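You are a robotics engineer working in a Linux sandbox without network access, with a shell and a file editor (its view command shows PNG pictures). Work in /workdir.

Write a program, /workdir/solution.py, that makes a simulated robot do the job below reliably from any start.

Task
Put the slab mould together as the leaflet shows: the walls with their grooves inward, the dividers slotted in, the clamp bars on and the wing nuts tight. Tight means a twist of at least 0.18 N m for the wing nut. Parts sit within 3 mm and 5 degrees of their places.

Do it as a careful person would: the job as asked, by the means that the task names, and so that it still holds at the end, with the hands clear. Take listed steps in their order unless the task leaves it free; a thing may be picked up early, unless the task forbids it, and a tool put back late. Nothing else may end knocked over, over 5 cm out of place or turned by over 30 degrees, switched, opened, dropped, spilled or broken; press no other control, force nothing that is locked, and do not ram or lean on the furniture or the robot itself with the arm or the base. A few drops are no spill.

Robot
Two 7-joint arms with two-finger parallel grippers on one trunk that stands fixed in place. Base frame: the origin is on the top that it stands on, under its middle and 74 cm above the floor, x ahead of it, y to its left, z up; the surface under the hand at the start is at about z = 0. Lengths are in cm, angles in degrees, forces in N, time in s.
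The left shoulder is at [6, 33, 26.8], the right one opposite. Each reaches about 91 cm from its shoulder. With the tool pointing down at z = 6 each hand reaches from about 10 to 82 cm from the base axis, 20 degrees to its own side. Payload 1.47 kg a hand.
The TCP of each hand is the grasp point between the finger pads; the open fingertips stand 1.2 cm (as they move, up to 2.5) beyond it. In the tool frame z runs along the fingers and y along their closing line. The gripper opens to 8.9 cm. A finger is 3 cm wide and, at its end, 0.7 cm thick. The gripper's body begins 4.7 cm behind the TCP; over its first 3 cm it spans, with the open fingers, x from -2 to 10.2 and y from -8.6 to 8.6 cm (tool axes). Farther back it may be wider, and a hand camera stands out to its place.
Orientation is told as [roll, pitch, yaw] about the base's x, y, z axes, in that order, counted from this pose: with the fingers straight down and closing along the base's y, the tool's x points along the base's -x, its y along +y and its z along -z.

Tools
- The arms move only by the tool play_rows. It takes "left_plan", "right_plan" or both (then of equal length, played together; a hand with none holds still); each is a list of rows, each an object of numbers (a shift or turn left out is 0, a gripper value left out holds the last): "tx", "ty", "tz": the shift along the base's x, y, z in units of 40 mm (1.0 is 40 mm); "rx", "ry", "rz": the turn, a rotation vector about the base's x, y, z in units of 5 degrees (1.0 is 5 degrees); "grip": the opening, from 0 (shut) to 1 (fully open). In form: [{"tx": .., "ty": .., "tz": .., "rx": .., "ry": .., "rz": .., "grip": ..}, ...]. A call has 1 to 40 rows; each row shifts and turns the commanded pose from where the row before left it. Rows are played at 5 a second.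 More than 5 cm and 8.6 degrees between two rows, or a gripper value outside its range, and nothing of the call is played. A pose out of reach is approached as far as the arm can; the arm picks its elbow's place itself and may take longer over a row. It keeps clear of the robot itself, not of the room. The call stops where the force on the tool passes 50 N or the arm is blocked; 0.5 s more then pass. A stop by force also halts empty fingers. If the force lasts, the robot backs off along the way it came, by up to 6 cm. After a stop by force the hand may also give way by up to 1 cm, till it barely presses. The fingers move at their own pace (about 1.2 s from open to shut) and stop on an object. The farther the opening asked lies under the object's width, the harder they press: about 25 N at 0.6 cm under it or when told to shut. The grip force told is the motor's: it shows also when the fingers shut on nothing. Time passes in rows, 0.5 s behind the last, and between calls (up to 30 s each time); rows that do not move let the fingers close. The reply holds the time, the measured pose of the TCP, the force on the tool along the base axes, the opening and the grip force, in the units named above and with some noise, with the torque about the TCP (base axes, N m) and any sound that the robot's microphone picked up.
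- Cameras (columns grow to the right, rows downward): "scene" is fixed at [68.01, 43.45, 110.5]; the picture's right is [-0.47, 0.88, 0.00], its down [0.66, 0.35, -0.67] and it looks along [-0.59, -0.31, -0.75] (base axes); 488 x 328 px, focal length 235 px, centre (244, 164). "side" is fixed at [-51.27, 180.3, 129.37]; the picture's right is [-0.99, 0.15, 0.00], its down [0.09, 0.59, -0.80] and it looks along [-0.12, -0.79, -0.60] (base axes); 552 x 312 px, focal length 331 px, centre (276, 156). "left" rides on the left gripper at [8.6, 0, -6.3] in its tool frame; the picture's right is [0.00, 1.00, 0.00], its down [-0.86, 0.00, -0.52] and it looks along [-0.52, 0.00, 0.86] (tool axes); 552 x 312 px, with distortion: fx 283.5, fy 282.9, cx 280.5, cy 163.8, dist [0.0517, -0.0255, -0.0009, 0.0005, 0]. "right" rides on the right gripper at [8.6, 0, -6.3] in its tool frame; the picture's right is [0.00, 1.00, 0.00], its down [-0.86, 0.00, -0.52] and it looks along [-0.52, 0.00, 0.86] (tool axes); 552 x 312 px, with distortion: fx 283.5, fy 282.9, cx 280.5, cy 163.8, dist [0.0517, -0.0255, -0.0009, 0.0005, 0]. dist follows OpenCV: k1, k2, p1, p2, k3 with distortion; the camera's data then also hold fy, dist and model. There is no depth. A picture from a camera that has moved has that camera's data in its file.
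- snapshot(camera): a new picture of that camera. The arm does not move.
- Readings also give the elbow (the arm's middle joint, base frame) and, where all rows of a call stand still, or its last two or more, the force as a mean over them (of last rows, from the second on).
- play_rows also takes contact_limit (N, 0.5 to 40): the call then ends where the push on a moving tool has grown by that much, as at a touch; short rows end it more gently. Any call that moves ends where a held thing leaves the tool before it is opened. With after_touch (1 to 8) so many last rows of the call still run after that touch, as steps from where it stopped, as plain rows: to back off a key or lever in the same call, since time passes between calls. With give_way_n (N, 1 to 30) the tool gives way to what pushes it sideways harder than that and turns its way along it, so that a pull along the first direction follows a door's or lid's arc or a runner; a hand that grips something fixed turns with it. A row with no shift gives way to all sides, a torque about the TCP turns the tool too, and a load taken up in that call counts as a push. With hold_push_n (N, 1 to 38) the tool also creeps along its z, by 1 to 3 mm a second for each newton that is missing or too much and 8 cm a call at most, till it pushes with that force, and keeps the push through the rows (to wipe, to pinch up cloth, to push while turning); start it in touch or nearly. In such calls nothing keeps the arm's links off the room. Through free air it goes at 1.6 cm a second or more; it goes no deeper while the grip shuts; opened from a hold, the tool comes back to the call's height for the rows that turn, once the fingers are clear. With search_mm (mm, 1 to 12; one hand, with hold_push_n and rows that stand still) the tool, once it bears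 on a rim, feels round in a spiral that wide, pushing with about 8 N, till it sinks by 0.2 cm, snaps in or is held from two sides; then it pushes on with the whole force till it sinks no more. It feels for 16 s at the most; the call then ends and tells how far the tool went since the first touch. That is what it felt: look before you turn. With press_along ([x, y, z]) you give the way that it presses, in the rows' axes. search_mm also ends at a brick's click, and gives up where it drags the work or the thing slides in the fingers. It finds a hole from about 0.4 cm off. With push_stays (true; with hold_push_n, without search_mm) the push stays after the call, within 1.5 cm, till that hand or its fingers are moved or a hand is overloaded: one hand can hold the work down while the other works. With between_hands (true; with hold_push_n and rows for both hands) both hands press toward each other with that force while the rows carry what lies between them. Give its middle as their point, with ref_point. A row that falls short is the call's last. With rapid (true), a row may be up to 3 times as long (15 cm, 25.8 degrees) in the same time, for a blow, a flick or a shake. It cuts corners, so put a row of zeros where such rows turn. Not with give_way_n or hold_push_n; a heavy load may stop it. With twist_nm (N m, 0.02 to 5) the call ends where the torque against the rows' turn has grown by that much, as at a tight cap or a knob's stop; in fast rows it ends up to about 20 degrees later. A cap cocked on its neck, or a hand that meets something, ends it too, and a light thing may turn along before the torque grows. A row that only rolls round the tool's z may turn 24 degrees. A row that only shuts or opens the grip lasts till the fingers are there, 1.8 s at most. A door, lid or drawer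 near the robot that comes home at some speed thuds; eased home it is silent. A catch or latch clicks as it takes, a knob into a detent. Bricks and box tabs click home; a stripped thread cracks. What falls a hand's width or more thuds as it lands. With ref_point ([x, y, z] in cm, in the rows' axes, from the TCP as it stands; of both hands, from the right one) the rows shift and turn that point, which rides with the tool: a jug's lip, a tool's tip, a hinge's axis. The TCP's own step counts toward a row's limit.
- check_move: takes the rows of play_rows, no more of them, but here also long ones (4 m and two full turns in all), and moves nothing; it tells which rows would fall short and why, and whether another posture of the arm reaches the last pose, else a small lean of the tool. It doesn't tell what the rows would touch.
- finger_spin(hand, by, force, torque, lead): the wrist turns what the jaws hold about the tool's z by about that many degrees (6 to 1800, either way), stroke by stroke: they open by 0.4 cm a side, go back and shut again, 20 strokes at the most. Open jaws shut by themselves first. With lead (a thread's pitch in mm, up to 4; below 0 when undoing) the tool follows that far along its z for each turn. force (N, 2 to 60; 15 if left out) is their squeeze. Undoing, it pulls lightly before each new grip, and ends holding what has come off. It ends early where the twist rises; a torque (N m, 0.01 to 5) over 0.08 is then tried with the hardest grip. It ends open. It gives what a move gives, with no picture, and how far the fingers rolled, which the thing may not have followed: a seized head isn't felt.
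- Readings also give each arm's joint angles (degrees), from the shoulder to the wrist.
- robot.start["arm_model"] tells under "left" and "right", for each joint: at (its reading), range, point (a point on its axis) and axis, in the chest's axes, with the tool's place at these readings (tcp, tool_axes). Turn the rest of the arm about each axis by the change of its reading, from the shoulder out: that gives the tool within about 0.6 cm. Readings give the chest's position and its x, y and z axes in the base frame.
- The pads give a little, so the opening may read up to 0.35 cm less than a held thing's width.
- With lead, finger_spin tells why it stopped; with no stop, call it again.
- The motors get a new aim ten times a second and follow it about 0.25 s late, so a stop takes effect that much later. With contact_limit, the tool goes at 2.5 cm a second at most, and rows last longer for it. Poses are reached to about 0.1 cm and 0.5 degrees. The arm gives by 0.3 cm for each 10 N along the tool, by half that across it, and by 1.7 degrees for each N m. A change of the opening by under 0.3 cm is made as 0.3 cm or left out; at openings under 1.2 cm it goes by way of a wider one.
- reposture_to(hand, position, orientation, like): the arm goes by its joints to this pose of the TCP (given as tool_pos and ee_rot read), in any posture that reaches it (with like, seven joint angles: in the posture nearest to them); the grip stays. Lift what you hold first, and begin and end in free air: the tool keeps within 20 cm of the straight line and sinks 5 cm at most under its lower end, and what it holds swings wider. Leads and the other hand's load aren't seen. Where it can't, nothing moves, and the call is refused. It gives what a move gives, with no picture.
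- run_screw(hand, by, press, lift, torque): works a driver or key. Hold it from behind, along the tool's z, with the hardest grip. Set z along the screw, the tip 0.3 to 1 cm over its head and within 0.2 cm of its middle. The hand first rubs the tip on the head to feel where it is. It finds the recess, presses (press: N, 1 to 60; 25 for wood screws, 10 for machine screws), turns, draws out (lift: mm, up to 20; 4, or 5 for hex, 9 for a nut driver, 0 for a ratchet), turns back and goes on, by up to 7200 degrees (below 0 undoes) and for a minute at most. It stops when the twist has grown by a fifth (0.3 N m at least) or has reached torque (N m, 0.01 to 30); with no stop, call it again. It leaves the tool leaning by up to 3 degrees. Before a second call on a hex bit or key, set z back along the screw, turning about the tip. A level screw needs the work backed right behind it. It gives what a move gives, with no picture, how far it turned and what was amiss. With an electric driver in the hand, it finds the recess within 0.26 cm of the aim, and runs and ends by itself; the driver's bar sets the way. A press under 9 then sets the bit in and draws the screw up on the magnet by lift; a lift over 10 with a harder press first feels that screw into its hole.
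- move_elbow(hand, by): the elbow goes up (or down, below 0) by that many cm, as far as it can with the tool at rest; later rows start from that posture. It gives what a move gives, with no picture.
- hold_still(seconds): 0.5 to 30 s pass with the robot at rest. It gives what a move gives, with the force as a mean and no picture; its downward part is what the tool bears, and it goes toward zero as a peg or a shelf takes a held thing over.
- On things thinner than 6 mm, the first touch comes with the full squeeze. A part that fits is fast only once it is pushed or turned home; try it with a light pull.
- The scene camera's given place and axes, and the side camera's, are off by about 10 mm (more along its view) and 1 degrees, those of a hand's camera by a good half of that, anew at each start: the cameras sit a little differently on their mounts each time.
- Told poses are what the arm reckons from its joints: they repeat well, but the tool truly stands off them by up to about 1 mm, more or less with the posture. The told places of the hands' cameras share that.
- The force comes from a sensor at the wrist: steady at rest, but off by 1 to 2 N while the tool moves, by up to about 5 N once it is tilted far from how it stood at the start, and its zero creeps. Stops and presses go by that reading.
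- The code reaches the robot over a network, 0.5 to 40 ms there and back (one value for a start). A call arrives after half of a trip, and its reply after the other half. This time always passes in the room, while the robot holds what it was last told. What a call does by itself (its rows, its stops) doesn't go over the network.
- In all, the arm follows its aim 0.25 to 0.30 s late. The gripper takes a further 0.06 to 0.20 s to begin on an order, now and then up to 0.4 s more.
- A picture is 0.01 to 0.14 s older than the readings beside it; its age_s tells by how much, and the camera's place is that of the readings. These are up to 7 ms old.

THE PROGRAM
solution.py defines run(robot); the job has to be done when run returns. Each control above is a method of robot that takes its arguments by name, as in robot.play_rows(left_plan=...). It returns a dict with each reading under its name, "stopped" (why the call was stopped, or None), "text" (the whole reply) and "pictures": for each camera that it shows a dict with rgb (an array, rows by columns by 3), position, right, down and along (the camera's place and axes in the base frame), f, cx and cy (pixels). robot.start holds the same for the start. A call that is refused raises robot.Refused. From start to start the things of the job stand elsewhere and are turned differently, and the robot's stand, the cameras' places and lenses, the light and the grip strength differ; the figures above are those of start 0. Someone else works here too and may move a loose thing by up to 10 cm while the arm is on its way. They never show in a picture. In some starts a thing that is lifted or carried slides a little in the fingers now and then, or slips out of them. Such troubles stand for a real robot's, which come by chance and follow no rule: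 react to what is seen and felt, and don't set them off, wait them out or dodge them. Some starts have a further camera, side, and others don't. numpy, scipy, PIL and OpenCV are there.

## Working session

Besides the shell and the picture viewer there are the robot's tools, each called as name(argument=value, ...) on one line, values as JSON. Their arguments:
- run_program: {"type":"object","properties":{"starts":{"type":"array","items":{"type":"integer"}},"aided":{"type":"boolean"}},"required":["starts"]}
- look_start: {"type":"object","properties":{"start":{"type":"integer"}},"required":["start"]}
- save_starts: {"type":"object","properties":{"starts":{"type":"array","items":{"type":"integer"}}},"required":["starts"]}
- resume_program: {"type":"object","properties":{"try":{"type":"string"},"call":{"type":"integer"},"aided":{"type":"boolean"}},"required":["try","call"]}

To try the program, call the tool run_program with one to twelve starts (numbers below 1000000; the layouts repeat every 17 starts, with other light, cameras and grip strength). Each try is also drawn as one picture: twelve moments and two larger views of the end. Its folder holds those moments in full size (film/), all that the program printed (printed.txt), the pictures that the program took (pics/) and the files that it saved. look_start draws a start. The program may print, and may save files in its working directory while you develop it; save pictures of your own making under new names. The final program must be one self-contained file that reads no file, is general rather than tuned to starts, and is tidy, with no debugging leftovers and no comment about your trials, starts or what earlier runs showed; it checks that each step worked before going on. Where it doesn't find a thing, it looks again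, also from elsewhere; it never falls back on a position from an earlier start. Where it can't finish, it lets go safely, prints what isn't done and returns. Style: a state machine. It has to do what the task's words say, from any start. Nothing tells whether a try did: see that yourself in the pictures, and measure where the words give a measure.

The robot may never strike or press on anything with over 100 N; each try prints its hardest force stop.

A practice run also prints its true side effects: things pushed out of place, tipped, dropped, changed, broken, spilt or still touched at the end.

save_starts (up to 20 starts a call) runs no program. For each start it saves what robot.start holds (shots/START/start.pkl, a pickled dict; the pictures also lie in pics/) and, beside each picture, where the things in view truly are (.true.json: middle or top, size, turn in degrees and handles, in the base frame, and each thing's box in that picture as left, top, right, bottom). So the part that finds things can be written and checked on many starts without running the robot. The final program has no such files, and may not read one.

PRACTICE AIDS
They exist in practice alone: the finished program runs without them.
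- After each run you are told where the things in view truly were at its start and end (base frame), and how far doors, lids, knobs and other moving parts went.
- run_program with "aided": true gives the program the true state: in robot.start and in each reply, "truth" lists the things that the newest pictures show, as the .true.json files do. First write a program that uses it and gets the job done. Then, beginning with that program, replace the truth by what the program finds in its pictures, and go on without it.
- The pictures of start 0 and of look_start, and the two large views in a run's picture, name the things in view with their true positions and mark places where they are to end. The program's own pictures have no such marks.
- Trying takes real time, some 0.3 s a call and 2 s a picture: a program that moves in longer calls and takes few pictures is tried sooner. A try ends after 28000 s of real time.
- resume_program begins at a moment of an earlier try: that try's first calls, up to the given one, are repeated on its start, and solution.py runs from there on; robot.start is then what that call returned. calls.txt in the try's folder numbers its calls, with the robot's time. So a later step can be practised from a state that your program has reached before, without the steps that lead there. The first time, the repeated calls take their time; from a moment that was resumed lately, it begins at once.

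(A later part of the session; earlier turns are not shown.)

```bash
cd /workdir; wc -l src/*; cat src/h_job.py
```

```text
   111 src/a_head.py
    82 src/b_boxes.py
   287 src/c_arm.py
   180 src/d_parts.py
   202 src/e_camera.py
   182 src/f_find.py
   118 src/f_nuts.py
   104 src/f_strays.py
    90 src/fa_mould.py
   184 src/g_room.py
   222 src/ga_grips.py
   543 src/h_job.py
  2305 total


# ---------------------------------------------------------------- the job

OUTLOOKS = ((28, 20, 42), (44, 14, 42), (14, 52, 42))
PECKS = [(0, 0, 0), (0, 0.06, 0), (0, -0.06, 0), (0.07, 0, 0), (-0.07, 0, 0), (0, 0, 0.4), (0, 0, -0.4),
         (0.06, 0.1, 0), (-0.06, -0.1, 0), (-0.12, 0.05, 0), (0.12, -0.05, 0)]
NUDGES = [(0, 0), (0.09, 0), (-0.09, 0), (0.17, 0), (-0.17, 0), (0, 0.09), (0, -0.09)]
REACHES = [(0, 0), (0, 0.2), (0, -0.2), (0, 0.4), (0, -0.4), (0.4, 0), (-0.4, 0)]
TIGHT = 0.36  # N m, with a margin for the noise of the reading and for settling
STROKE_END = 195
SLACK = 90  # degrees by which a wing nut first stays short of the bar
SETBACKS_PER_PART, SETBACKS_IN_ALL = 8, 30


class Job:
    """The state machine. Each state is a method that returns the next state, or None at the end."""

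    def __init__(self, robot):
        link = Link(robot)
        self.arms = [Arm(link, hand) for hand in HANDS]
        self.room = Room(self.arms)
        self.planner = Planner(self.room)
        self.views, self.bench = [], None
        self.plan = self.goal = self.sought = self.stray = None
        self.setbacks = self.all_setbacks = 0

    @property
    def mould(self):
        return self.room.mould

    @property
    def hold(self):
        return self.plan.holds[0]

    def nearest_first(self, point):
        return sorted(self.arms, key=lambda arm: np.linalg.norm((point - arm.chain.shoulder)[:2]))

    # ------------------------------------------------------------ finding everything

    def look_around(self):
        """Each hand turns on the spot, high up, to find the base and the leaflet."""
        for arm in self.arms:
            arm.line(arm.pose.at_height(max(38, arm.pose.p[2])))
            spot = arm.pose.p
            if self.setbacks:
                spot = OUTLOOKS[self.setbacks % len(OUTLOOKS)] * np.array([1, np.sign(arm.chain.shoulder[1]), 1])
                self.room.park(self.room.other(arm))
            azimuth = heading(spot - arm.chain.shoulder)
            rolls = np.linspace(30, 330, 5)[::1 if (arm.pose.yaw + 180 - azimuth) % 360 < 180 else -1]
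            arm.reposture(Pose(spot, tool_axes(azimuth + rolls[0])))
            for roll in rolls:
                arm.line(Pose(spot, tool_axes(azimuth + roll)))
                self.views.append(self.room.view(arm))
            arm.straighten()
        base = find_base(self.views)
        if base is None:
            raise Trouble("the base was not found")
        for arm in self.arms:
            white_balance(self.views, base, arm.eye)
        leaflet = find_leaflet(self.views, base)
        if leaflet is None:
            raise Trouble("the leaflet was not found")
        self.room.mould, self.room.fixtures = Mould(base), leaflet_boxes(leaflet)
        self.bench = Pose(base.p, leaflet.R)
        return self.calibrate

    def calibrate(self):
        """Views of the base from all round give its place, and how the cameras sit on the hands."""
        base = self.mould.base
        middle = base.pose(FLOOR_TOP * Z)
        for arm in self.nearest_first(middle)[::-1]:
            poses = self.room.viewpoints(arm, middle, 30, 5)
            poses += self.room.viewpoints(arm, middle, 25, 2, slants=(0, 15, 45))[::-1]
            self.views += self.room.views_from(arm, poses)
        eyes, trials = [arm.eye for arm in self.arms], []
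        for quarter in (0, 90):
            for eye in eyes:
                eye.error = np.zeros(6)
            group = Group([Thing(BASE, base.pose.turned(quarter * Z))], (1, 1, 0.05, 0, 0, 4))
            fit(self.views, [group], eyes=eyes, reaches=(12, 9) + COARSE)
            trials.append((group.quality, group.things[0].pose, [eye.error for eye in eyes]))
        quality, base.pose, errors = max(trials, key=lambda trial: trial[0])
        log('  calibrate', [t[0] for t in trials], base.pose.p, base.pose.yaw, errors)
        if quality < 0.6:
            raise Trouble("the base's outline does not fit the pictures")
        for eye, error in zip(eyes, errors):
            eye.error = error
            white_balance(self.views, base.pose, eye)
        return self.survey

    def look_over(self, spots, distance, count):
        """Views of spots on the bench, each by the nearer arm that can see it."""
        plans = {arm: [] for arm in self.arms}
        for spot in spots:
            wanted = count
            for arm in self.nearest_first(spot):
                poses = self.room.viewpoints(arm, spot, distance, wanted) if wanted else []
                plans[arm] += poses
                wanted -= len(poses)
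        return [view for arm, poses in plans.items() for view in self.room.views_from(arm, poses)]

    def survey(self):
        """Finds the parts in their holders and the wing nuts on the bench."""
        room, base = self.room, self.mould.base
        self.views += self.look_over(self.bench([(x, 3, 3) for x in (-36, -22, 22, 36)]), 30, 2)
        for kinds, count in (([LONG_WALL], 2), ([SHORT_WALL], 2), ([ONE_SLOT, TWO_SLOT], 3), ([BAR], 2)):
            frame = self.bench.at_height(base.pose.p[2] + HOLDER_TOP)
            room.loose += find_standing(self.views, kinds, frame, (56, 28), room.things, count)
        groups = [Group([base], (1, 1, 0.1, 0, 0, 4))] + [Group([thing], LOOSE) for thing in room.loose]
        fit(self.views, groups, eyes=[arm.eye for arm in self.arms], reaches=(5,) + FINE)
        self.mould.level = base.pose.p[2]
        for kinds, width, rim in (((LONG_WALL, SHORT_WALL), 20.0, 2.5), ((ONE_SLOT, TWO_SLOT), 21.5, 1.75)):
            parts = [thing for thing in room.loose if thing.kind in kinds]
            if parts:
                boxes, free_spots = holder_boxes(parts, self.bench, width, rim)
                room.fixtures += boxes
                room.free_spots += free_spots
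        room.loose += find_nuts(self.views, self.bench, (65, 50), (0.9,), room.things)
        log('  eyes', [a.eye.error for a in self.arms], [round(g.quality, 2) for g in groups], 'base', base.pose.p, base.pose.yaw)
        log(*['  found %s %s %.1f\n' % (t.kind.name, t.middle, t.pose.yaw) for t in room.loose])
        self.setbacks = 0
        return self.choose

    def find(self, views, kind, point, radius):
        """Adds a part that the views show near a point to those known; tells whether there was one."""
        if kind is NUT:
            found = find_nuts(views, flat(*point[:2]), (radius, radius), (0.9, 3.0, 8.5), self.room.things)
        else:
            found = list(filter(None, [find_stray(views, kind, point, radius, self.room.things)]))
        log('  find', kind.name, point, [(t.middle, t.pose.R[2]) for t in found])
        self.room.loose += found
        self.stray = min(found, key=lambda thing: np.linalg.norm(thing.middle - point), default=None)
        return bool(found)

    def search_near(self):
        """Looks from all sides where a part was last known to be, and then round that spot."""
        kind, spot = self.sought[0], np.r_[self.sought[1][:2], 2.0]
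        views = self.look_over([spot], 28, 4)
        if not self.find(views, kind, spot, 15):
            views += self.look_over([spot + 17 * direction(angle) for angle in range(0, 360, 90)], 30, 2)
            self.find(views, kind, spot, 30)
        return self.choose

    def search_wide(self):
        """Looks over the whole bench, spot by spot, for a part of the kind that is wanted next."""
        kind = self.mould.open_places()[0].kind
        spots = self.bench([(x, y, 2) for x in (0, -28, 28, -52, 52) for y in (4, -20)])
        for spot in spots:
            if self.find(self.look_over([spot], 32, 3), kind, spot, 20):
                return self.choose
        print(f"No {kind.name} was found.")
        return self.give_up

    # ------------------------------------------------------------ fetching a part

    def choose(self):
        """Chooses the next part, its place, the hands and the grips; a part that had strayed goes first."""
        places = self.mould.open_places()
        if not places:
            return self.tighten if self.mould.untried else self.finish
        things = [thing for thing in self.room.loose if thing.kind is places[0].kind]
        if not things:
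            return self.search_wide
        for place, thing in itertools.product(places, things):
            if self.mould.contains(place, thing):
                return self.adopt(place, thing)
        self.plan = self.planner.plan(places, [self.stray]) if self.stray in things else None
        self.plan = self.plan or self.planner.plan(places, things)
        if not self.plan:
            self.room.loose.remove(things[0])
            raise Missing(f"no way was found to fetch a {things[0].kind.name}", things[0].kind, things[0].middle)
        log('  plan', self.plan.thing.kind.name, self.plan.thing.middle, [(h.arm.hand, h.grip.pose.p, h.grip.pose.R[:, 2], round(h.cost, 1), h.place and h.place.pose.p, h.turn) for h in self.plan.holds], [m.p for m in self.plan.meetings], self.plan.spot and self.plan.spot.p)
        return self.hover

    def adopt(self, place, thing):
        """Goes on with a part that has slipped into its place."""
        if thing.kind is not NUT:
            self.room.loose.remove(thing)
            place.thing = Thing(place.kind, self.mould.target(place))
            return self.choose
        thing.pose = flat(*self.mould.target(place).p[:2], self.mould.base.pose.p[2] + THREAD_TOP, thing.pose.yaw)
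        self.reach_nut(place, thing)
        self.room.loose.remove(thing)
        thing.pose = self.target.at_height(self.target.p[2] + self.nut_gap() - 0.1).turned(-self.swept(thing.pose.yaw) * Z)
        self.hold.arm.set_opening(STROKE_OPENING)
        return self.run_down

    def hover(self):
        """Looks at the part from just above; if it has moved, the plan is made anew."""
        thing, arm, grip = self.plan.thing, self.hold.arm, self.hold.grip
        pose, stance = thing.pose, thing.stance
        self.room.park(self.room.other(arm))
        arm.set_opening(grip.opening)
        self.room.go(arm, (pose @ grip.pose).backed(7))
        arm.straighten()
        if not relocate(thing, self.room.view(arm), self.room.things):
            self.room.loose.remove(thing)
            raise Missing(f"the {thing.kind.name} is not where it was", thing.kind, thing.middle)
        self.goal = thing.stance @ stance.inv() @ pose @ grip.pose
        shift, turn = pose.gap(thing.pose)
        log('  relocated', thing.middle, shift, turn)
        return self.choose if np.linalg.norm(shift) > 1 or np.linalg.norm(turn) > 15 else self.pick_up

    def pick_up(self):
        """Feels down to the part, shuts the fingers on it and lifts it."""
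        thing, arm, grip = self.plan.thing, self.hold.arm, self.hold.grip
        along = self.goal.R[:, 2]
        arm.line(self.goal.backed(3.5))
        touched = arm.feel(self.goal.p + 0.3 * grip.low * along - arm.pose.p, step=0.3)
        log('  down', touched, arm.pose.gap(self.goal))
        if touched and (self.goal.p - arm.pose.p) @ along > 0.5:
            arm.release(grip.opening)
            raise Trouble(f"the fingers met something at the {thing.kind.name}")
        if touched:
            arm.play([row(-(0.12 + finger_reach(grip.width) - finger_reach(grip.opening)) * along), row()])
        width = arm.shut()
        log('  gripped', width, grip.width, arm.pose.gap(self.goal))
        if not (grip.fits(width) or self.plan.spot and width > 0.2):
            arm.release(grip.opening)
            raise Trouble(f"the fingers missed the {thing.kind.name}")
        self.room.loose.remove(thing)
        arm.take(thing)
        if arm.feel(2 * Z, limit=10, step=0.4):
            arm.release(grip.opening)
            raise Missing(f"the {thing.kind.name} did not come free", thing.kind, thing.middle)
        arm.line(self.room.within_reach(arm, arm.pose.raised(5)))
        return self.carry

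    def carry(self):
        if len(self.plan.holds) > 1:
            return self.hand_over
        return self.lay_down if self.plan.spot else self.line_up

    def hand_over(self):
        """The other hand takes the part in free air."""
        giving, taking = self.plan.holds[:2]
        giver, taker = giving.arm, taking.arm
        self.room.park(taker)
        self.room.go(giver, self.plan.meetings[0] @ giver.held.pose.inv())
        giver.straighten()
        taker.set_opening(taking.grip.opening)
        self.room.go(taker, (giver.load.pose @ taking.grip.pose).backed(7))
        load = giver.load
        refit(load, [self.room.view(giver), self.room.view(taker)], (0.3, 0.15, 0.3, 2, 5, 2), giver.pose.backed(-2))
        giver.held.pose = giver.pose.inv() @ load.pose
        if not self.reach_for(giver, taker, taking.grip):
            raise Trouble(f"the {taker.hand} hand could not take the {load.kind.name}")
        taker.take(Thing(load.kind, giver.load.pose @ taking.grip.symmetry))
        taking.grip = taking.grip.mirrored(taking.grip.symmetry)
        del self.plan.holds[0], self.plan.meetings[0]
        giver.release(giving.grip.opening)
        self.room.park(giver)
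        return self.carry

    @staticmethod
    def reach_for(giver, taker, grip):
        """Feels in with open fingers, a little to one side after each bump; tells whether they got the part."""
        for aside in REACHES:
            giver.check_hold()
            goal = giver.load.pose @ grip.pose @ Pose(np.r_[aside, 0])
            taker.line(goal.backed(3.5))
            taker.feel(goal.p - taker.pose.p, limit=2.5, step=0.25)
            log('  reach', aside, taker.pose.gap(goal))
            if np.linalg.norm(goal.p - taker.pose.p) < 0.3 and grip.fits(taker.shut()):
                log('  taken', taker.opening, taker.wrench())
                return True
            taker.release(grip.opening)
        return False

    def lay_down(self):
        """Lays the part on a free spot, to be fetched from there."""
        arm, kind = self.hold.arm, self.plan.thing.kind
        self.room.go(arm, (self.plan.spot @ arm.held.pose.inv()).raised(2.5))
        if not arm.feel(-4 * Z, limit=2.0):
            raise Trouble(f"the {kind.name} found nothing to lie on")
        self.sought = kind, arm.load.middle
        arm.release(arm.opening + 2)
        return self.search_near

    # ------------------------------------------------------------ putting it in its place

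    @property
    def target(self):
        return self.mould.target(self.hold.place, self.hold.turn)

    @property
    def foot(self):
        """Height of the held part's foot over the base's."""
        return self.hold.arm.load.pose.p[2] - self.mould.base.pose.p[2]

    def aim(self, height, aside=(0, 0, 0)):
        """The tool's pose that holds the part over its place, with its foot at a height; aside is x, y and yaw."""
        part = self.target.at_height(self.mould.base.pose.p[2] + height) @ flat(aside[0], aside[1], 0, aside[2])
        return part @ self.hold.arm.held.pose.inv()

    def measure(self, doubt):
        """One view shows both the held part and the mould."""
        arm = self.hold.arm
        view, load = self.room.view(arm), arm.load
        if load.kind is not NUT:
            refit(load, [view], (doubt, 0.1, 0, 0, 0, 0.3), Pose(arm.pose.p, load.pose.R))
            arm.held.pose = arm.pose.inv() @ load.pose
        self.mould.measure([view], self.room.things + [load], doubt)

    def line_up(self):
        """Brings the part over its place; a touch on the rest beside it levels the part and tells its height."""
        arm, place = self.hold.arm, self.hold.place
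        self.room.park(self.room.other(arm))
        self.room.go(arm, self.aim(STUD_TOP + 2.5))
        arm.straighten()
        self.measure(1.0)
        aside = self.mould.base.pose.R @ (place.rest - place.pose.p) * [1, 1, 0]
        arm.follow([self.aim(height).moved(aside) for height in (STUD_TOP + 2.5, place.rest[2] + 1.5)])
        touched = arm.feel(-2.5 * Z, limit=3 if place.kind is NUT else 7, step=0.12)
        log('  rest', touched, round(self.foot - place.rest[2], 3), arm.wrench())
        if touched:
            load = arm.load.pose
            level = load.turned(math.degrees(load.R[2, 0]) * load.R[:, 1], arm.pose(1.5 * Z))
            arm.held.pose = arm.pose.inv() @ level.at_height(self.mould.base.pose.p[2] + place.rest[2])
        arm.line(arm.pose.raised(place.entry + 0.6 - self.foot))
        if not touched:
            raise Trouble(f"the {place.kind.name} did not meet the mould")
        for _ in range(2):
            arm.settle(self.aim(place.entry + 0.5))
            self.measure(0.15)
            log('  line up', arm.pose.gap(self.aim(place.entry + 0.5)))
        return self.seat

    def seat(self):
        """Lowers the part very gently, a little to one side each time that it stands on a rim."""
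        arm, place = self.hold.arm, self.hold.place
        for aside in np.multiply(PECKS, (2.5, 2.5, 0) if place.kind is NUT else 1):
            arm.settle(self.aim(place.entry + 0.3, aside))
            log('   peck', aside, self.target.local(arm.load.pose.p), round(wrap(arm.load.pose.yaw - self.target.yaw), 2))
            arm.feel((place.entry - 0.45 - self.foot) * Z, limit=1.0, step=0.06)
            log('     at', round(self.foot - place.entry, 2), self.target.local(arm.load.pose.p))
            if self.foot < place.entry - 0.3 and self.press_home():
                self.plan.thing.pose = self.target.at_height(self.mould.base.pose.p[2] + place.home)
                return self.run_down if place.kind is NUT else self.let_go
            arm.play(rows_between(arm.pose, arm.pose.raised(place.entry + 0.3 - self.foot), 0.5))
        raise Trouble(f"the {place.kind.name} did not go in")

    def press_home(self):
        """Slides the part down in its guides, with a nudge where it catches; tells whether it is seated."""
        arm, place = self.hold.arm, self.hold.place
        axes, last = self.target.R[:, :2], np.zeros(2)
        for nudge in np.array(NUDGES):
            if nudge.any():
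                arm.play([row(0.25 * Z), row(axes @ (nudge - last))])
                last = nudge
            arm.feel((place.home - 0.3 - self.foot) * Z, limit=4.5)
            log('   pressed', nudge, round(self.foot - place.home, 2), [w @ self.target.R for w in arm.wrench()])
            if self.foot < place.home + 0.15:
                return True
        return False

    def let_go(self):
        """Lets go, presses the part's far end down, and checks from above that the part is in its place."""
        arm, place, grip = self.hold.arm, self.hold.place, self.hold.grip
        thing = Thing(place.kind, self.target)
        arm.set_opening(grip.opening)
        arm.line(arm.pose.raised(5))
        far = -np.sign(grip.pose.p[0]) * place.kind.length
        if abs(self.press(thing, far * np.array([0.3, 0.15, 0]), 12)) > 0.3:
            raise Missing(f"the {place.kind.name} is not down in its place", place.kind, thing.middle)
        place.thing = thing
        arm.line((thing.pose @ grip.pose).backed(7))
        arm.set_opening(FULL_OPEN)
        astray = self.mould.measure([self.room.view(arm)], self.room.things)
        log(*['     %s %s %.2f\n' % (p.kind.name, (self.mould.base.pose.inv() @ p.thing.pose).p - p.pose.p, wrap((self.mould.base.pose.inv() @ p.thing.pose).yaw - p.pose.yaw, 180)) for p in self.mould.places if p.thing])
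        if thing in astray:
            place.thing = None
            raise Missing(f"the {place.kind.name} does not sit in its place", place.kind, thing.middle)
        self.setbacks = 0
        return self.choose

    def press(self, thing, spots, force):
        """Presses on a part with shut fingers, at the first spot in reach; returns by how much it stands too high."""
        arm, start = self.hold.arm, self.hold.arm.pose
        tips = [Pose(thing.pose((spot, 0, thing.kind.height)), start.R) for spot in spots]
        tools = [tip.backed(finger_reach(0)).raised(1.5 * abs(start.R[2, 0])) for tip in tips]
        hand, obstacles = gripper_boxes(0), self.room.obstacles(arm)
        tool = next((tool for tool in tools if self.room.gap(arm, tool.raised(1), hand, obstacles, 4) > 0.5), tools[-1])
        arm.shut()
        arm.follow([tool.at_height(start.p[2]), tool.raised(1.6)])
        arm.feel(-2.4 * Z, limit=force, step=0.2)
        excess = arm.pose.p[2] - tool.p[2]
        log('  press', thing.kind.name, thing.pose.local(tool.p), round(excess, 3), arm.read('contact_force'))
        arm.line(tool.at_height(start.p[2]))
        return excess

    # ------------------------------------------------------------ the wing nuts

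    def reach_nut(self, place, nut):
        """Brings open fingers down round a wing nut that is on its stud."""
        puts = self.planner.puts([place], nut)
        if not puts:
            raise Trouble("no hand can turn the wing nut")
        self.plan = Plan(nut, puts[:1])
        arm = self.hold.arm
        self.room.park(self.room.other(arm))
        arm.set_opening(STROKE_OPENING)
        self.room.go(arm, self.stroke_pose.raised(4))
        arm.straighten()
        self.mould.measure([self.room.view(arm)], self.room.things)
        arm.line(self.stroke_pose.raised(1.5))
        if arm.feel(self.stroke_pose.p - arm.pose.p, step=0.3):
            raise Trouble("the fingers met something at the wing nut")

    def swept(self, yaw):
        """How many degrees into a stroke a wing nut's yaw lies."""
        return wrap(self.target.yaw - yaw - 100) + 100

    @property
    def stroke_pose(self):
        """The tool's pose on the wing nut, as early in a stroke as its wings allow."""
        nut = self.plan.thing.pose
        angle = wrap(self.swept(nut.yaw) - 80, 180) + 80
        return self.target.at_height(nut.p[2] + 0.1).turned(-angle * Z) @ self.hold.grip.pose

    def regrip(self):
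        """Opens the fingers, rolls back and takes the wings anew."""
        arm, start = self.hold.arm, self.stroke_pose
        arm.held = None
        back = self.swept(arm.pose.yaw + 180) - self.swept(start.yaw + 180)
        arm.play([row(opening=STROKE_OPENING)] + roll_rows(back, 22.5))
        arm.play(rows_between(arm.pose, start) + [row(opening=0)])
        log('  regrip', round(self.swept(start.yaw + 180)), arm.opening, arm.pose.gap(start), arm.read('contact_force'), arm.link.reading['clock'])
        if not self.hold.grip.fits(arm.opening):
            arm.release(STROKE_OPENING)
            self.hold.place.thing = None
            raise Missing("the fingers missed the wing nut on its stud", NUT, start.p)

    def turn_nut(self, angle, step, **limit):
        """Screws the wing nut on by an angle, or to the end of the stroke; tells whether it was stopped early."""
        arm, nut = self.hold.arm, self.plan.thing
        if arm.held or arm.opening > 1 or self.swept(arm.pose.yaw + 180) > STROKE_END - 15:
            self.regrip()
        before = self.swept(arm.pose.yaw + 180)
        stopped = arm.play(roll_rows(-min(angle, STROKE_END - before), step), **limit)
        turned = self.swept(arm.pose.yaw + 180) - before
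        nut.pose = flat(*self.target.p[:2], nut.pose.p[2] - THREAD_PITCH * turned / 360, arm.pose.yaw + 180)
        log('   turned', round(turned, 1), bool(stopped), 'deg %.0f' % ((self.target.p[2] - nut.pose.p[2]) * 3600), arm.read('contact_force'), arm.read('wrist_torque'), arm.opening, said(arm.link.reading['text']))
        return stopped is not None

    def nut_gap(self):
        """How far the wing nut is over the bar, as a touch on its wings tells."""
        arm = self.hold.arm
        arm.set_opening(STROKE_OPENING)
        arm.line(arm.pose.raised(3))
        return self.press(Thing(NUT, self.target), [0], 3)

    def run_down(self):
        """Spins the wing nut down to just over the bar, for one tight nut alone would tip the bar up."""
        nut, place = self.plan.thing, self.hold.place
        for _ in range(16):
            left = (nut.pose.p[2] - self.target.p[2]) / THREAD_PITCH * 360 - SLACK
            if left < 10 or self.turn_nut(left, 22.5, twist_nm=0.2):
                break
        if abs(self.nut_gap()) > 0.3:
            raise Missing("the wing nut has not gone down its stud", NUT, nut.middle)
        place.thing, self.setbacks = nut, 0
        return self.choose

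    def tighten(self):
        """Turns the next wing nut till it meets the bar, then step by step till it bears the twist of a tight one."""
        place = self.mould.untried[0]
        self.reach_nut(place, place.thing)
        arm = self.hold.arm
        idle = arm.twist(2)
        for _ in range(6):
            if self.turn_nut(180, 5, twist_nm=0.15):
                break
        for _ in range(40):
            self.turn_nut(4, 2)
            twist = arm.read("wrist_torque")[2] - idle
            twist = arm.twist(6) - idle if twist > TIGHT - 0.12 else twist
            log('    twist', round(twist, 3), round(idle, 3))
            if twist > TIGHT:
                arm.release(STROKE_OPENING)
                del self.mould.untried[0]
                self.setbacks = 0
                return self.choose
        arm.release(STROKE_OPENING)
        raise Trouble("the wing nut does not get tight")

    # ------------------------------------------------------------ setbacks and the end

    def setback(self, state, trouble):
        """The state to go on with after a trouble."""
        print(f"Setback: {trouble}.")
        self.setbacks += 1
        self.all_setbacks += 1
        if state in (self.give_up, self.finish):
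            return None
        if self.setbacks > SETBACKS_PER_PART or self.all_setbacks > SETBACKS_IN_ALL:
            return self.give_up
        if state in (self.look_around, self.calibrate):
            return self.look_around
        if isinstance(trouble, Missing):
            self.sought = trouble.kind, trouble.point
            return self.search_near
        if state in (self.hover, self.pick_up):
            self.planner.failed_picks.append(self.plan.thing.pose @ self.hold.grip.pose)
        return self.regroup

    def regroup(self):
        """Lifts the hands clear, and takes the job up again."""
        for arm in self.arms:
            self.room.back_out(arm)
        return self.carry if any(arm.held for arm in self.arms) else self.choose

    def give_up(self):
        """Lays down what a hand still holds."""
        for arm in self.arms:
            if arm.held:
                with contextlib.suppress(Trouble):
                    self.room.go(arm, (self.plan.thing.pose @ arm.held.pose.inv()).raised(3))
                arm.feel(-arm.pose.p[2] * Z, step=0.3)
                arm.release(arm.opening + 1.5)
        return self.finish

    def finish(self):
        """Takes the hands away, and tells what isn't done."""
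        places = self.mould.places if self.mould else [place for step in leaflet_steps() for place in step]
        left = [place.kind.name for place in places if not place.thing]
        left += ["tightening the wing nuts"] if not self.mould or self.mould.untried else []
        print("Not done: " + ", ".join(left) + "." if left else "The mould is put together.")
        for arm in self.arms:
            with contextlib.suppress(Trouble):
                self.room.park(arm)
        return None


def run(robot):
    job = Job(robot)
    state = job.look_around
    while state:
        try:
            state = state()
        except Trouble as trouble:
            state = job.setback(state, trouble)
```

```bash
cd /workdir; for f in a_head b_boxes c_arm d_parts; do cat src/$f.py; done
```

```text
"""Assembles the slab mould: long walls, short walls, dividers, clamp bars and wing nuts.

Lengths are in cm and angles in degrees. The job runs as a state machine (class Job).
"""
import contextlib
import functools
import itertools
import math

import cv2
import numpy as np
from scipy.spatial.transform import Rotation

HANDS = ("left", "right")
X, Y, Z = np.eye(3)
TOOL_DOWN = np.diag([-1.0, 1.0, -1.0])


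class Trouble(Exception):
    """A step did not work; the state machine decides how to go on."""


class Missing(Trouble):
    """A part is not where it was thought to be; it was last known near a point."""

    def __init__(self, text, kind, point):
        super().__init__(text)
        self.kind, self.point = kind, point


# ---------------------------------------------------------------- poses

def spin(vector):
    """Rotation matrix of a rotation vector in degrees."""
    return cv2.Rodrigues(np.radians(np.asarray(vector, float)))[0]


def spin_of(matrix):
    """Rotation vector in degrees of a rotation matrix."""
    return Rotation.from_matrix(matrix).as_rotvec(degrees=True)


def wrap(angle, period=360.0):
    return (angle + period / 2) % period - period / 2


def heading(vector):
    return math.degrees(math.atan2(vector[1], vector[0]))


def direction(angle):
    return np.array([math.cos(math.radians(angle)), math.sin(math.radians(angle)), 0.0])


def unit(vector):
    return vector / np.linalg.norm(vector)


class Pose:
    """A rigid placement: position p and axes R (as columns)."""

    def __init__(self, p=(0, 0, 0), R=None):
        self.p = np.array(p, float)
        self.R = np.eye(3) if R is None else np.array(R, float)

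    def __matmul__(self, other):
        return Pose(self.p + self.R @ other.p, self.R @ other.R)

    def __call__(self, points):
        return np.asarray(points, float) @ self.R.T + self.p

    def local(self, points):
        return (np.asarray(points, float) - self.p) @ self.R

    def inv(self):
        return Pose(-self.p @ self.R, self.R.T)

    def moved(self, shift):
        return Pose(self.p + shift, self.R)

    def raised(self, height):
        return self.moved(height * Z)

    def backed(self, distance):
        """This pose, drawn back along its own z."""
        return self.moved(-distance * self.R[:, 2])

    def at_height(self, height):
        return self.raised(height - self.p[2])

    def turned(self, vector, about=None):
        """This pose turned by a rotation vector (outer axes) about a point."""
        about = self.p if about is None else np.asarray(about, float)
        turn = spin(vector)
        return Pose(about + turn @ (self.p - about), turn @ self.R)

    def gap(self, other):
        """Shift and turn (outer axes) that lead from this pose to the other."""
        return other.p - self.p, spin_of(other.R @ self.R.T)

    @property
    def yaw(self):
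        return heading(self.R[:, 0])


def flat(x, y, z=0.0, yaw=0.0):
    return Pose((x, y, z), spin(yaw * Z))


def tool_axes(yaw, pitch=0.0, roll=0.0):
    return spin(yaw * Z) @ spin(pitch * Y) @ spin(roll * X) @ TOOL_DOWN


# ---------------------------------------------------------------- boxes

class Boxes:
    """A set of boxes in any orientation; they stand for all that can hide or hit something."""

    def __init__(self, centres=(), axes=(), halves=()):
        self.centres = np.reshape(centres, (-1, 3)).astype(float)
        self.axes = np.reshape(axes, (-1, 3, 3)).astype(float)
        self.halves = np.reshape(halves, (-1, 3)).astype(float)

    @staticmethod
    def spanning(*spans):
        """Upright boxes, each given as (x0, x1, y0, y1, z0, z1)."""
        ends = np.reshape(spans, (-1, 3, 2))
        return Boxes(ends.mean(2), [np.eye(3)] * len(ends), np.abs(ends[..., 1] - ends[..., 0]) / 2)

    @staticmethod
    def rod(start, end, radius, overhang=0.0):
        along = unit(end - start)
        across = unit(np.cross(along, X if abs(along[2]) > 0.9 else Z))
        return Boxes((start + end) / 2, np.c_[along, across, np.cross(along, across)],
                     (np.linalg.norm(end - start) / 2 + overhang, radius, radius))

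    @staticmethod
    def column(x, y, radius, low, high):
        """A round column, as three boxes that make a hexagon."""
        return Boxes([(x, y, (low + high) / 2)] * 3, [spin(60 * turn * Z) for turn in range(3)],
                     [(radius, 0.58 * radius, (high - low) / 2)] * 3)

    def __add__(self, other):
        return Boxes(np.r_[self.centres, other.centres], np.r_[self.axes, other.axes],
                     np.r_[self.halves, other.halves])

    def placed(self, pose):
        return Boxes(pose(self.centres), pose.R @ self.axes, self.halves)

    def grown(self, margin):
        return Boxes(self.centres, self.axes, self.halves + margin)

    def above(self, height):
        """The boxes that reach over a height."""
        tall = self.corners()[..., 2].max(1) > height
        return Boxes(self.centres[tall], self.axes[tall], self.halves[tall])

    def corners(self):
        signs = np.array([(x, y, z) for x in (-1, 1) for y in (-1, 1) for z in (-1, 1)])
        return self.centres[:, None] + (signs * self.halves[:, None]) @ self.axes.transpose(0, 2, 1)

    def distance(self, other):
        """Lower bound of the gap between two sets (separating axes); below 0 they overlap."""
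        if not len(self.centres) or not len(other.centres):
            return math.inf
        ours, theirs = np.broadcast_arrays(self.axes.transpose(0, 2, 1)[:, None],
                                           other.axes.transpose(0, 2, 1)[None])
        crossed = np.cross(ours[:, :, :, None], theirs[:, :, None]).reshape(*ours.shape[:2], 9, 3)
        lengths = np.linalg.norm(crossed, axis=3, keepdims=True)
        tests = np.concatenate([ours, theirs, np.where(lengths > 1e-3, crossed / np.maximum(lengths, 1e-3), Z)], 2)
        apart = np.abs(tests @ (other.centres[None] - self.centres[:, None])[..., None])
        apart -= np.abs(tests @ self.axes[:, None]) @ self.halves[:, None, :, None]
        apart -= np.abs(tests @ other.axes[None]) @ other.halves[None, :, :, None]
        return float(apart.max(2).min())

    def hide(self, points, eye, slack=0.0):
        """Which points lie behind a box as seen from the eye, by more than the slack."""
        rays = points - eye
        last = 1 - slack / np.linalg.norm(rays, axis=1)
        hidden = np.zeros(len(points), bool)
        for centre, axes, half in zip(self.centres, self.axes, self.halves):
            start, way = (eye - centre) @ axes, rays @ axes + 1e-9
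            low, high = (-half - start) / way, (half - start) / way
            enter, leave = np.minimum(low, high).max(1), np.maximum(low, high).min(1)
            hidden |= (enter < leave) & (enter > 0) & (enter < last)
        return hidden


def joined(sets):
    return sum(sets, Boxes())


BENCH = Boxes.spanning((-200, 200, -200, 200, -10, -0.25))

# ---------------------------------------------------------------- arms

FULL_OPEN = 8.87
CAMERA_AT = np.array([8.6, 0.0, -6.3])
CAMERA_SLANT = 31.2
CAMERA_ALONG = spin(-CAMERA_SLANT * Y) @ Z
FOLDING = np.array([1, 1, 1, 3.5, 1, 1, 1])


def finger_reach(opening):
    """How far the fingertips stand beyond the TCP at this opening."""
    return float(np.interp(opening, [0, 1.3, 2.7, 4.0, 5.0, 6.2, 7.5, 8.87],
                           [2.47, 2.53, 2.52, 2.44, 2.32, 2.09, 1.73, 1.24]))


def finger_boxes(opening):
    tip, pad, spans = finger_reach(opening), opening / 2, []
    for side in (1, -1):
        spans += [(-1.55, 1.55, side * pad, side * (pad + 0.7), tip - 5.0, tip),
                  (-1.0, 1.0, side * pad, side * (pad + 1.3), tip - 5.0, tip - 1.1),
                  (-1.7, 1.7, side * max(pad - 0.3, 0), side * (pad + 3.0), -4.7, tip - 4.3)]
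    return Boxes.spanning(*spans)


def gripper_boxes(opening, body_margin=0.0):
    """The fingers, the gripper's body and the camera, in the tool's frame."""
    knuckle = 6.2 + 0.27 * opening
    return finger_boxes(opening) + Boxes.spanning(
        (-2.0, 2.0, -knuckle, knuckle, -9.5, -4.7), (-3.8, 3.8, -5.6, 5.6, -17.0, -6.0),
        (3.8, 10.2, -2.0, 2.0, -10.5, -4.7)).grown(body_margin)


class Chain:
    """Kinematics of one arm."""

    def __init__(self, model, chest):
        self.zero = np.array(model["at"], float)
        self.limits = np.array(model["range"], float)
        self.points = chest(model["point"])
        self.axes = np.array(model["axis"], float) @ chest.R.T
        self.axes /= np.linalg.norm(self.axes, axis=1)[:, None]
        axes = Rotation.from_matrix(np.array(model["tool_axes"], float).T).as_matrix()
        self.tool = chest @ Pose(model["tcp"], axes)
        self.shoulder = self.points[0]
        self.sense = np.sign(self.axes[0, 2])

    def frames(self, joints):
        """The tool's pose, and a point and the axis of every joint."""
        R, p = np.eye(3), np.zeros(3)
        points, axes = [], []
        for point, axis, angle in zip(self.points, self.axes, joints - self.zero):
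            points.append(R @ point + p)
            axes.append(R @ axis)
            R = R @ spin(axis * angle)
            p = points[-1] - R @ point
        return Pose(p, R) @ self.tool, np.array(points), np.array(axes)

    def links(self, joints):
        """Boxes around the upper arm, the forearm and the wrist."""
        tool, points, _ = self.frames(joints)
        return (Boxes.rod(points[1], points[2], 8.0, 5.0) + Boxes.rod(points[3], points[4], 7.5, 5.0)
                + Boxes.rod(points[4], points[6], 5.5, 4.5) + Boxes.rod(points[6], tool(-16 * Z), 4.2))

    def solve(self, pose, loosely=False):
        """Elbow-up joint angles for a tool pose, or None where it is out of reach."""
        azimuth = heading(pose.p - 25 * pose.R[:, 2] - self.shoulder)
        side = pose.R[:, 1]
        roll = (heading(side) - 90 - azimuth) % 360 if abs(side[2]) < 0.7 else \
            (heading(-pose.R[:, 0]) - azimuth) % 360
        joints = np.array([self.sense * azimuth, 0, 0, 115, 0, 65, self.sense * (180 - roll)])
        free = [0, 1, 3, 4, 5, 6]
        for _ in range(40):
            tool, points, axes = self.frames(joints)
            shift, turn = tool.gap(pose)
            error = np.r_[shift, 20 * np.radians(turn)]
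            if np.linalg.norm(error) < 0.02:
                joints[6] = wrap(joints[6])
                return joints if loosely or self.margin(joints) > 0 else None
            jacobian = np.c_[np.cross(axes, tool.p - points), 20 * axes].T[:, free]
            step = np.degrees(jacobian.T @ np.linalg.solve(jacobian @ jacobian.T + 0.3 * np.eye(6), error))
            joints[free] += step * min(1.0, 20 / np.abs(step).max())
        return None

    def arc(self, first, last):
        """The tool's poses on the way from one set of joint angles to another, without the ends."""
        distance = np.linalg.norm(self.frames(last)[0].p - self.frames(first)[0].p)
        count = math.ceil(max(np.abs(last - first).max() / 10, distance / 4, 1))
        return [self.frames(joints)[0] for joints in np.linspace(first, last, count + 1)[1:-1]]

    def margin(self, joints):
        """Degrees left to the nearest joint limit or to the stretched elbow; a folded elbow needs less room."""
        above = (self.limits[:, 1] - joints) * FOLDING
        return min((joints - self.limits[:, 0]).min(), above.min(), joints[3] - 27)


def row(shift=(0, 0, 0), turn=(0, 0, 0), opening=None):
    values = dict(zip(("tx", "ty", "tz", "rx", "ry", "rz"),
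                      [float(v) / 4 for v in shift] + [float(v) / 5 for v in turn]))
    if opening is not None:
        values["grip"] = float(np.clip(opening / FULL_OPEN, 0, 1))
    return values


def rows_between(start, end, step=3.0, turn_step=7.5):
    shift, turn = start.gap(end)
    count = max(1, math.ceil(max(np.linalg.norm(shift) / step, np.linalg.norm(turn) / turn_step)))
    return [row(shift / count, turn / count)] * count


def roll_rows(angle, step):
    """Rows that turn the tool about the vertical."""
    count = max(1, math.ceil(abs(angle) / step))
    return [row(turn=angle / count * Z)] * count


class Link:
    """The robot and its newest readings."""

    def __init__(self, robot):
        self.robot = robot
        self.reading = dict(robot.start)

    def call(self, name, **arguments):
        try:
            reply = getattr(self.robot, name)(**arguments)
        except self.robot.Refused as refusal:
            raise Trouble(f"{name} was refused: {refusal}") from None
        self.reading.update(reply)
        return reply


class Arm:
    """Moves of one hand."""

    def __init__(self, link, hand):
        self.link, self.hand = link, hand
        start = link.robot.start
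        chest = Pose(start["chest position"], Rotation.from_matrix(np.array(start["chest axes"]).T).as_matrix())
        self.chain = Chain(start["arm_model"][hand], chest)
        self.pedestal = Boxes.column(*self.chain.shoulder[:2], 6.4, 0, 1.5) + \
            Boxes.column(*self.chain.shoulder[:2], 5.0, 0, 15) + Boxes.column(*self.chain.shoulder[:2], 7.5, 15, 33)
        self.held, self.held_width = None, 0.0
        self.balked = False
        self.eye = Eye()

    def read(self, name):
        return np.array(self.link.reading[f"{self.hand}_{name}"], float)

    @property
    def pose(self):
        turn = Rotation.from_euler("xyz", self.read("ee_rot"), degrees=True).as_matrix()
        return Pose(self.read("tool_pos"), turn @ TOOL_DOWN)

    @property
    def opening(self):
        return float(self.read("gripper_width"))

    @property
    def hand_boxes(self):
        """The gripper and what it holds, in the tool's frame."""
        return gripper_boxes(self.opening) + (self.held.boxes if self.held else Boxes())

    def boxes(self, margin=0.0):
        """The whole arm as it stands now, with a margin round its links."""
        links = self.chain.links(self.read("joint angles")).grown(margin)
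        return self.pedestal + links + self.hand_boxes.placed(self.pose)

    def check_hold(self, stopped=None):
        if self.held and (self.opening < self.held_width / 2 or "left the tool" in (stopped or "")):
            kind, self.held = self.held.kind, None
            raise Missing(f"the {kind.name} slipped out of the {self.hand} hand", kind, self.pose.p)

    def play(self, rows, **options):
        """Plays rows; returns why they were stopped, or None."""
        for first in range(0, len(rows), 40):
            stopped = self.link.call("play_rows", **{f"{self.hand}_plan": rows[first:first + 40]}, **options)["stopped"]
            self.check_hold(stopped)
            if stopped:
                return stopped
        return None

    def arrive(self, rows, goal):
        stopped = self.play(rows + [row()])
        shift, turn = self.pose.gap(goal)
        if stopped or np.linalg.norm(shift) > 0.6 or np.linalg.norm(turn) > 2:
            raise Trouble(f"the {self.hand} hand did not arrive: {stopped or 'it fell short'}")

    def line(self, goal, step=3.0):
        """A straight move through free air."""
        self.follow([goal], step)

    def follow(self, path, step=3.0):
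        """Moves through a list of poses in free air."""
        legs = zip([self.pose] + path, path)
        self.arrive([each for start, end in legs for each in rows_between(start, end, step)], path[-1])

    def straighten(self):
        """Brings the elbow back over the arm where it has wandered off sideways."""
        plain = self.chain.solve(self.pose)
        if plain is not None:
            elbows = [self.chain.frames(joints)[1][2:4] for joints in (plain, self.read("joint angles"))]
            if np.linalg.norm(elbows[0] - elbows[1], axis=1).max() > 4:
                self.reposture(self.pose)

    def reposture(self, goal):
        """Goes to a pose by the joints, into the elbow-up posture."""
        joints = self.chain.solve(goal)
        if joints is None:
            raise Trouble(f"a pose is out of the {self.hand} hand's reach")
        angles = Rotation.from_matrix(goal.R @ TOOL_DOWN).as_euler("xyz", degrees=True)
        self.link.call("reposture_to", hand=self.hand, position=goal.p.tolist(),
                       orientation=angles.tolist(), like=joints.tolist())
        self.check_hold()

    def set_opening(self, opening):
        self.held = None
        self.play([row(opening=opening), row()])
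        return self.opening

    def shut(self):
        """Shuts the fingers; returns the width of what they hold."""
        self.play([row(opening=0), row()])
        return self.opening

    def release(self, opening):
        """Opens the fingers and draws them back."""
        self.set_opening(opening)
        self.line(self.pose.backed(7))

    def take(self, thing):
        """Notes a thing as held; the pads have centred it and turned it square to them."""
        pose = self.pose.inv() @ thing.pose
        side = max(np.r_[pose.R.T, -pose.R.T], key=lambda axis: axis[1])
        pose = pose.turned(np.degrees(np.cross(side, Y)), about=2 * Z)
        self.held = Thing(thing.kind, pose.moved(-pose(thing.kind.middle)[1] * Y))
        self.held_width = self.opening

    @property
    def load(self):
        """The held part where it is in the room."""
        return Thing(self.held.kind, self.pose @ self.held.pose)

    def wrench(self):
        """Force and torque on the tool at rest."""
        self.play([row()] * 3)
        return self.read("contact_force"), self.read("wrist_torque")

    def twist(self, count):
        """The torque about the vertical on the tool at rest, as the mean of some readings."""
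        readings = []
        for _ in range(count):
            self.play([row()])
            readings.append(self.read("wrist_torque")[2])
        return np.mean(readings)

    def feel(self, shift, limit=3.0, step=0.15):
        """Moves until the tool touches something; tells whether it did."""
        shift = np.asarray(shift, float)
        count = max(1, math.ceil(np.linalg.norm(shift) / step))
        return self.play([row(shift / count)] * count, contact_limit=limit) is not None

    def settle(self, goal, reach=0.03, turn=0.09, tilt=0.13):
        """Brings the tool very near a pose.

        The arm comes to rest up to half a control step from its aim, and differently after each
        little excursion; so it makes excursions until the reading is good.
        """
        stages = ((lambda s, t: np.linalg.norm(t[:2]) < tilt, np.zeros(3), goal.R @ [0.9, 0.9, 0]),
                  (lambda s, t: abs(t[2]) < turn, np.zeros(3), 1.3 * Z),
                  (lambda s, t: np.linalg.norm(s[:2]) < reach and abs(s[2]) < 0.08, 0.5 * Z, np.zeros(3)))
        for stage, (good, away, twist) in enumerate(stages):
            for attempt in range(14):
                shift, angles = self.pose.gap(goal)
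                if good(shift, angles):
                    break
                gain = 1.0 if attempt == 0 else 0.45
                angles = angles * ([1, 1, 1], [0, 0, 1], [0, 0, 0])[stage]
                lift = away if stage else 0.3 * Z
                self.play([row(lift + gain * shift, twist + gain * angles), row(-lift, -twist), row()])


def looking_at(point, distance, yaw, slant):
    """The tool pose from which the hand camera looks at a point, so many degrees off the vertical."""
    R = tool_axes(yaw, CAMERA_SLANT - slant)
    return Pose(np.asarray(point, float) - R @ (CAMERA_AT + distance * CAMERA_ALONG), R)



# ---------------------------------------------------------------- the parts

PLATE_TOP = 2.0
FLOOR_TOP = 2.6
RIM = 7.0
STUD_TOP = 9.4
THREAD_TOP = 8.8
THREAD_PITCH = 0.1
STUDS = [(x, y) for x in (9.0, -9.0) for y in (11.0, -11.0)]
HOLDER_TOP = 0.8
GROOVE_DEPTH = 0.4
CELL = 2.87

# Mixes of red, green and blue in which a top face is brighter than what lies beside it.
WHITE_TINT = np.array([0.0, 0.3, 1.0])
WOOD_TINT = np.array([1.0, 0.0, -0.6])
BLUE_TINT = np.array([-1.2, 1.0, 0.7])
RED_TINT = np.array([1.0, -1.0, 0.0])


def sides_of(corners):
    return zip(corners, corners[1:] + corners[:1])


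def rectangle(x0, x1, y0, y1):
    return [(x0, y0), (x1, y0), (x1, y1), (x0, y1)]


class Outline:
    """Points along the edges of faces that are level in a frame.

    Each face is (corners anticlockwise, z, depth of its flank, tint, radius of its edges).
    The gaps are points at which a groove or a slot breaks the faces.
    """

    def __init__(self, faces, frame=Pose(), gaps=()):
        samples = []
        for corners, z, *looks in faces:
            for start, end in sides_of(corners):
                start, end = frame(np.r_[start, z]), frame(np.r_[end, z])
                length, along = np.linalg.norm(end - start), unit(end - start)
                count = max(1, round(length / (0.06 if length < 1.5 else 0.15 if length < 3 else 0.25)))
                for at in (np.arange(count) + 0.5) * length / count:
                    samples.append((start + at * along, along, min(at, length - at), *looks))
        self.points, self.along, self.inset, self.depth, self.tint, self.radius = map(np.array, zip(*samples))
        self.normal = frame.R[:, 2]
        self.gaps = frame(np.reshape(gaps, (-1, 3)))
        self.outward = np.cross(self.along, self.normal)

    def seen_from(self, eye):
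        """Where the rounded edges show to an eye."""
        rays = eye - self.points
        angle = np.minimum(np.arctan2(rays @ self.normal, -(rays * self.outward).sum(1)), 1.15)[:, None]
        return self.points - self.radius[:, None] * ((1 - np.sin(angle)) * self.outward
                                                     + (1 - np.cos(angle)) * self.normal)


def prism(loops, thickness, tint, frame, gaps=(), radius=0.07):
    """Outlines of the four long sides of a flat shape, whose loops lie in a frame's middle plane."""
    half, outlines = max(y for _, y in loops[0]), []
    for _ in range(2):
        outlines.append(Outline([(loop, thickness / 2, thickness, tint, radius) for loop in loops], frame,
                                [(x, y, thickness / 2) for x, y in gaps]))
        runs = [rectangle(end[0], start[0], -thickness / 2, thickness / 2)
                for start, end in sides_of(loops[0]) if start[1] == end[1] == half]
        outlines.append(Outline([(run, half, 2 * half, tint, radius) for run in runs], frame @ Pose(R=spin(-90 * X)),
                                [(x, share * thickness, half) for x, y in gaps if y > 0 for share in (-0.2, 0.2)]))
        loops = [[(x, -y) for x, y in loop[::-1]] for loop in loops]
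        gaps = [(x, -y) for x, y in gaps]
        frame = frame @ Pose(R=spin(180 * X))
    return outlines


def notched(length, width, thickness, notches, depth, tint, frame):
    """Outlines of a block with notches, given as (place, width), in its +y side."""
    top = width / 2
    corners = [(-length / 2, top), (-length / 2, -top), (length / 2, -top), (length / 2, top)]
    for place, gap in sorted(notches, reverse=True):
        high, low = place + gap / 2, place - gap / 2
        corners += [(high, top), (high, top - depth), (low, top - depth), (low, top)]
    gaps = [(place, top - share * depth) for place, _ in notches for share in (0.4, 0.6)]
    return prism([corners], thickness, tint, frame, gaps)


class Kind:
    """The shape of a part: x along its length, z up, the origin in the middle of its foot."""

    def __init__(self, name, size, outlines, half_turns=(), boxes=None, grooves=()):
        self.name, self.outlines, self.grooves = name, outlines, grooves
        self.size = np.array(size, float)
        self.length, self.width, self.height = size
        self.middle = self.height / 2 * Z
        self.boxes = boxes or Boxes(self.middle, np.eye(3), self.size / 2)
        self.symmetries = [Pose()] + [Pose().turned(180 * axis, self.middle) for axis in half_turns]


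def wall(name, length, grooves):
    """A wall whose grooves face its +y."""
    outlines = notched(length, 1.2, 5.0, grooves, GROOVE_DEPTH, WOOD_TINT, Pose(2.5 * Z))
    return Kind(name, (length, 1.2, 5.0), outlines, [Y],
                grooves=[(place, 0.6 - GROOVE_DEPTH, 0) for place, _ in grooves])


def divider(name, length, slots, slots_face):
    frame = Pose(2.2 * Z, spin(90 * slots_face * X))
    outlines = notched(length, 4.4, 0.4, [(place, 0.52) for place in slots], 2.2, BLUE_TINT, frame)
    return Kind(name, (length, 0.4, 4.4), outlines, [Z])


def clamp_bar():
    holes = [[(x + 0.33 * math.cos(a), -0.33 * math.sin(a)) for a in np.arange(12) * math.pi / 6] for x in (-11, 11)]
    shape = rectangle(-12.2, 12.2, -1.1, 1.1)
    return Kind("clamp bar", (24.4, 2.2, 1.2), prism([shape] + holes, 1.2, RED_TINT, Pose(0.6 * Z)), [X, Y, Z])


def wing_nut():
    boxes = Boxes.spanning((-0.8, 0.8, -0.75, 0.75, 0, 1.1), (-1.77, 1.77, -0.18, 0.18, 0.5, 2.1))
    return Kind("wing nut", (3.54, 0.37, 2.1), [], [Z], boxes)


def nut_pieces():
    """Corners of a wing nut's hub and of its two wings."""
    wing = [(0.75, 0.3), (1.2, 0.3), (1.72, 0.62), (1.76, 1.85), (1.5, 2.1), (1.0, 2.1), (0.85, 1.9), (0.6, 1.1)]
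    hub = [radius * direction(angle) + z * Z for radius, z in ((0.87, 0), (0.6, 1.1)) for angle in range(0, 360, 45)]
    return np.array([hub] + [[(side * x, y, z) for x, z in wing for y in (0.16, -0.16)] for side in (1, -1)])


def mould_base():
    ledges = [(-7.475, 7.475, y - 0.38, y + 0.38) for y in (-9.845, 9.845)]
    ledges += [(x - 0.44, x + 0.44, y - 0.98, y + 0.98) for x in (-11.315, 11.315) for y in (-8.8, 8.8)]
    levels = [((-12.165, 12.165, -12.36, 12.36), 0.0, PLATE_TOP, WOOD_TINT, 0.15),
              ((-8.345, 8.345, -8.145, 8.145), PLATE_TOP, FLOOR_TOP, WHITE_TINT, 0.07)]
    levels += [(ledge, PLATE_TOP, PLATE_TOP + 0.8, WOOD_TINT, 0.07) for ledge in ledges]
    spans = [span + (low, high) for span, low, high, _, _ in levels]
    spans += [(x - 0.3, x + 0.3, y - 0.3, y + 0.3, PLATE_TOP, STUD_TOP) for x, y in STUDS]
    faces = [(rectangle(*span), high, high - low, tint, radius) for span, low, high, tint, radius in levels]
    return Kind("base", (24.4, 24.8, PLATE_TOP), [Outline(faces)], [Z], Boxes.spanning(*spans))


BASE = mould_base()
LONG_WALL = wall("long wall", 21.6, [(-9.0, 1.32), (-CELL, 0.52), (CELL, 0.52), (9.0, 1.32)])
SHORT_WALL = wall("short wall", 17.08, [(0.0, 0.52)])
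TWO_SLOT = divider("two-slot divider", 17.48, [-CELL, CELL], 1)
ONE_SLOT = divider("one-slot divider", 17.08, [0.0], -1)
BAR = clamp_bar()
NUT = wing_nut()
NUT_PIECES = nut_pieces()


class Thing:
    """A part, where it is, and the views in which it was found there."""

    def __init__(self, kind, pose):
        self.kind, self.pose = kind, pose
        self.views = []

    def relabel(self, axes=np.diag(Z)):
        """Of the poses that look the same, takes the one nearest to given axes, or else the most upright one."""
        poses = [self.pose @ symmetry for symmetry in self.kind.symmetries]
        self.pose = max(poses, key=lambda pose: round((pose.R * axes).sum(), 3))

    @property
    def stance(self):
        """The level frame in the part's middle."""
        return flat(*self.middle, self.pose.yaw)

    @property
    def boxes(self):
        return self.kind.boxes.placed(self.pose)

    @property
    def middle(self):
        return self.pose(self.kind.middle)

    @property
    def outline(self):
        """The outline of the side that faces up."""
        return max(self.kind.outlines, key=lambda outline: self.pose.R[2] @ outline.normal)
```

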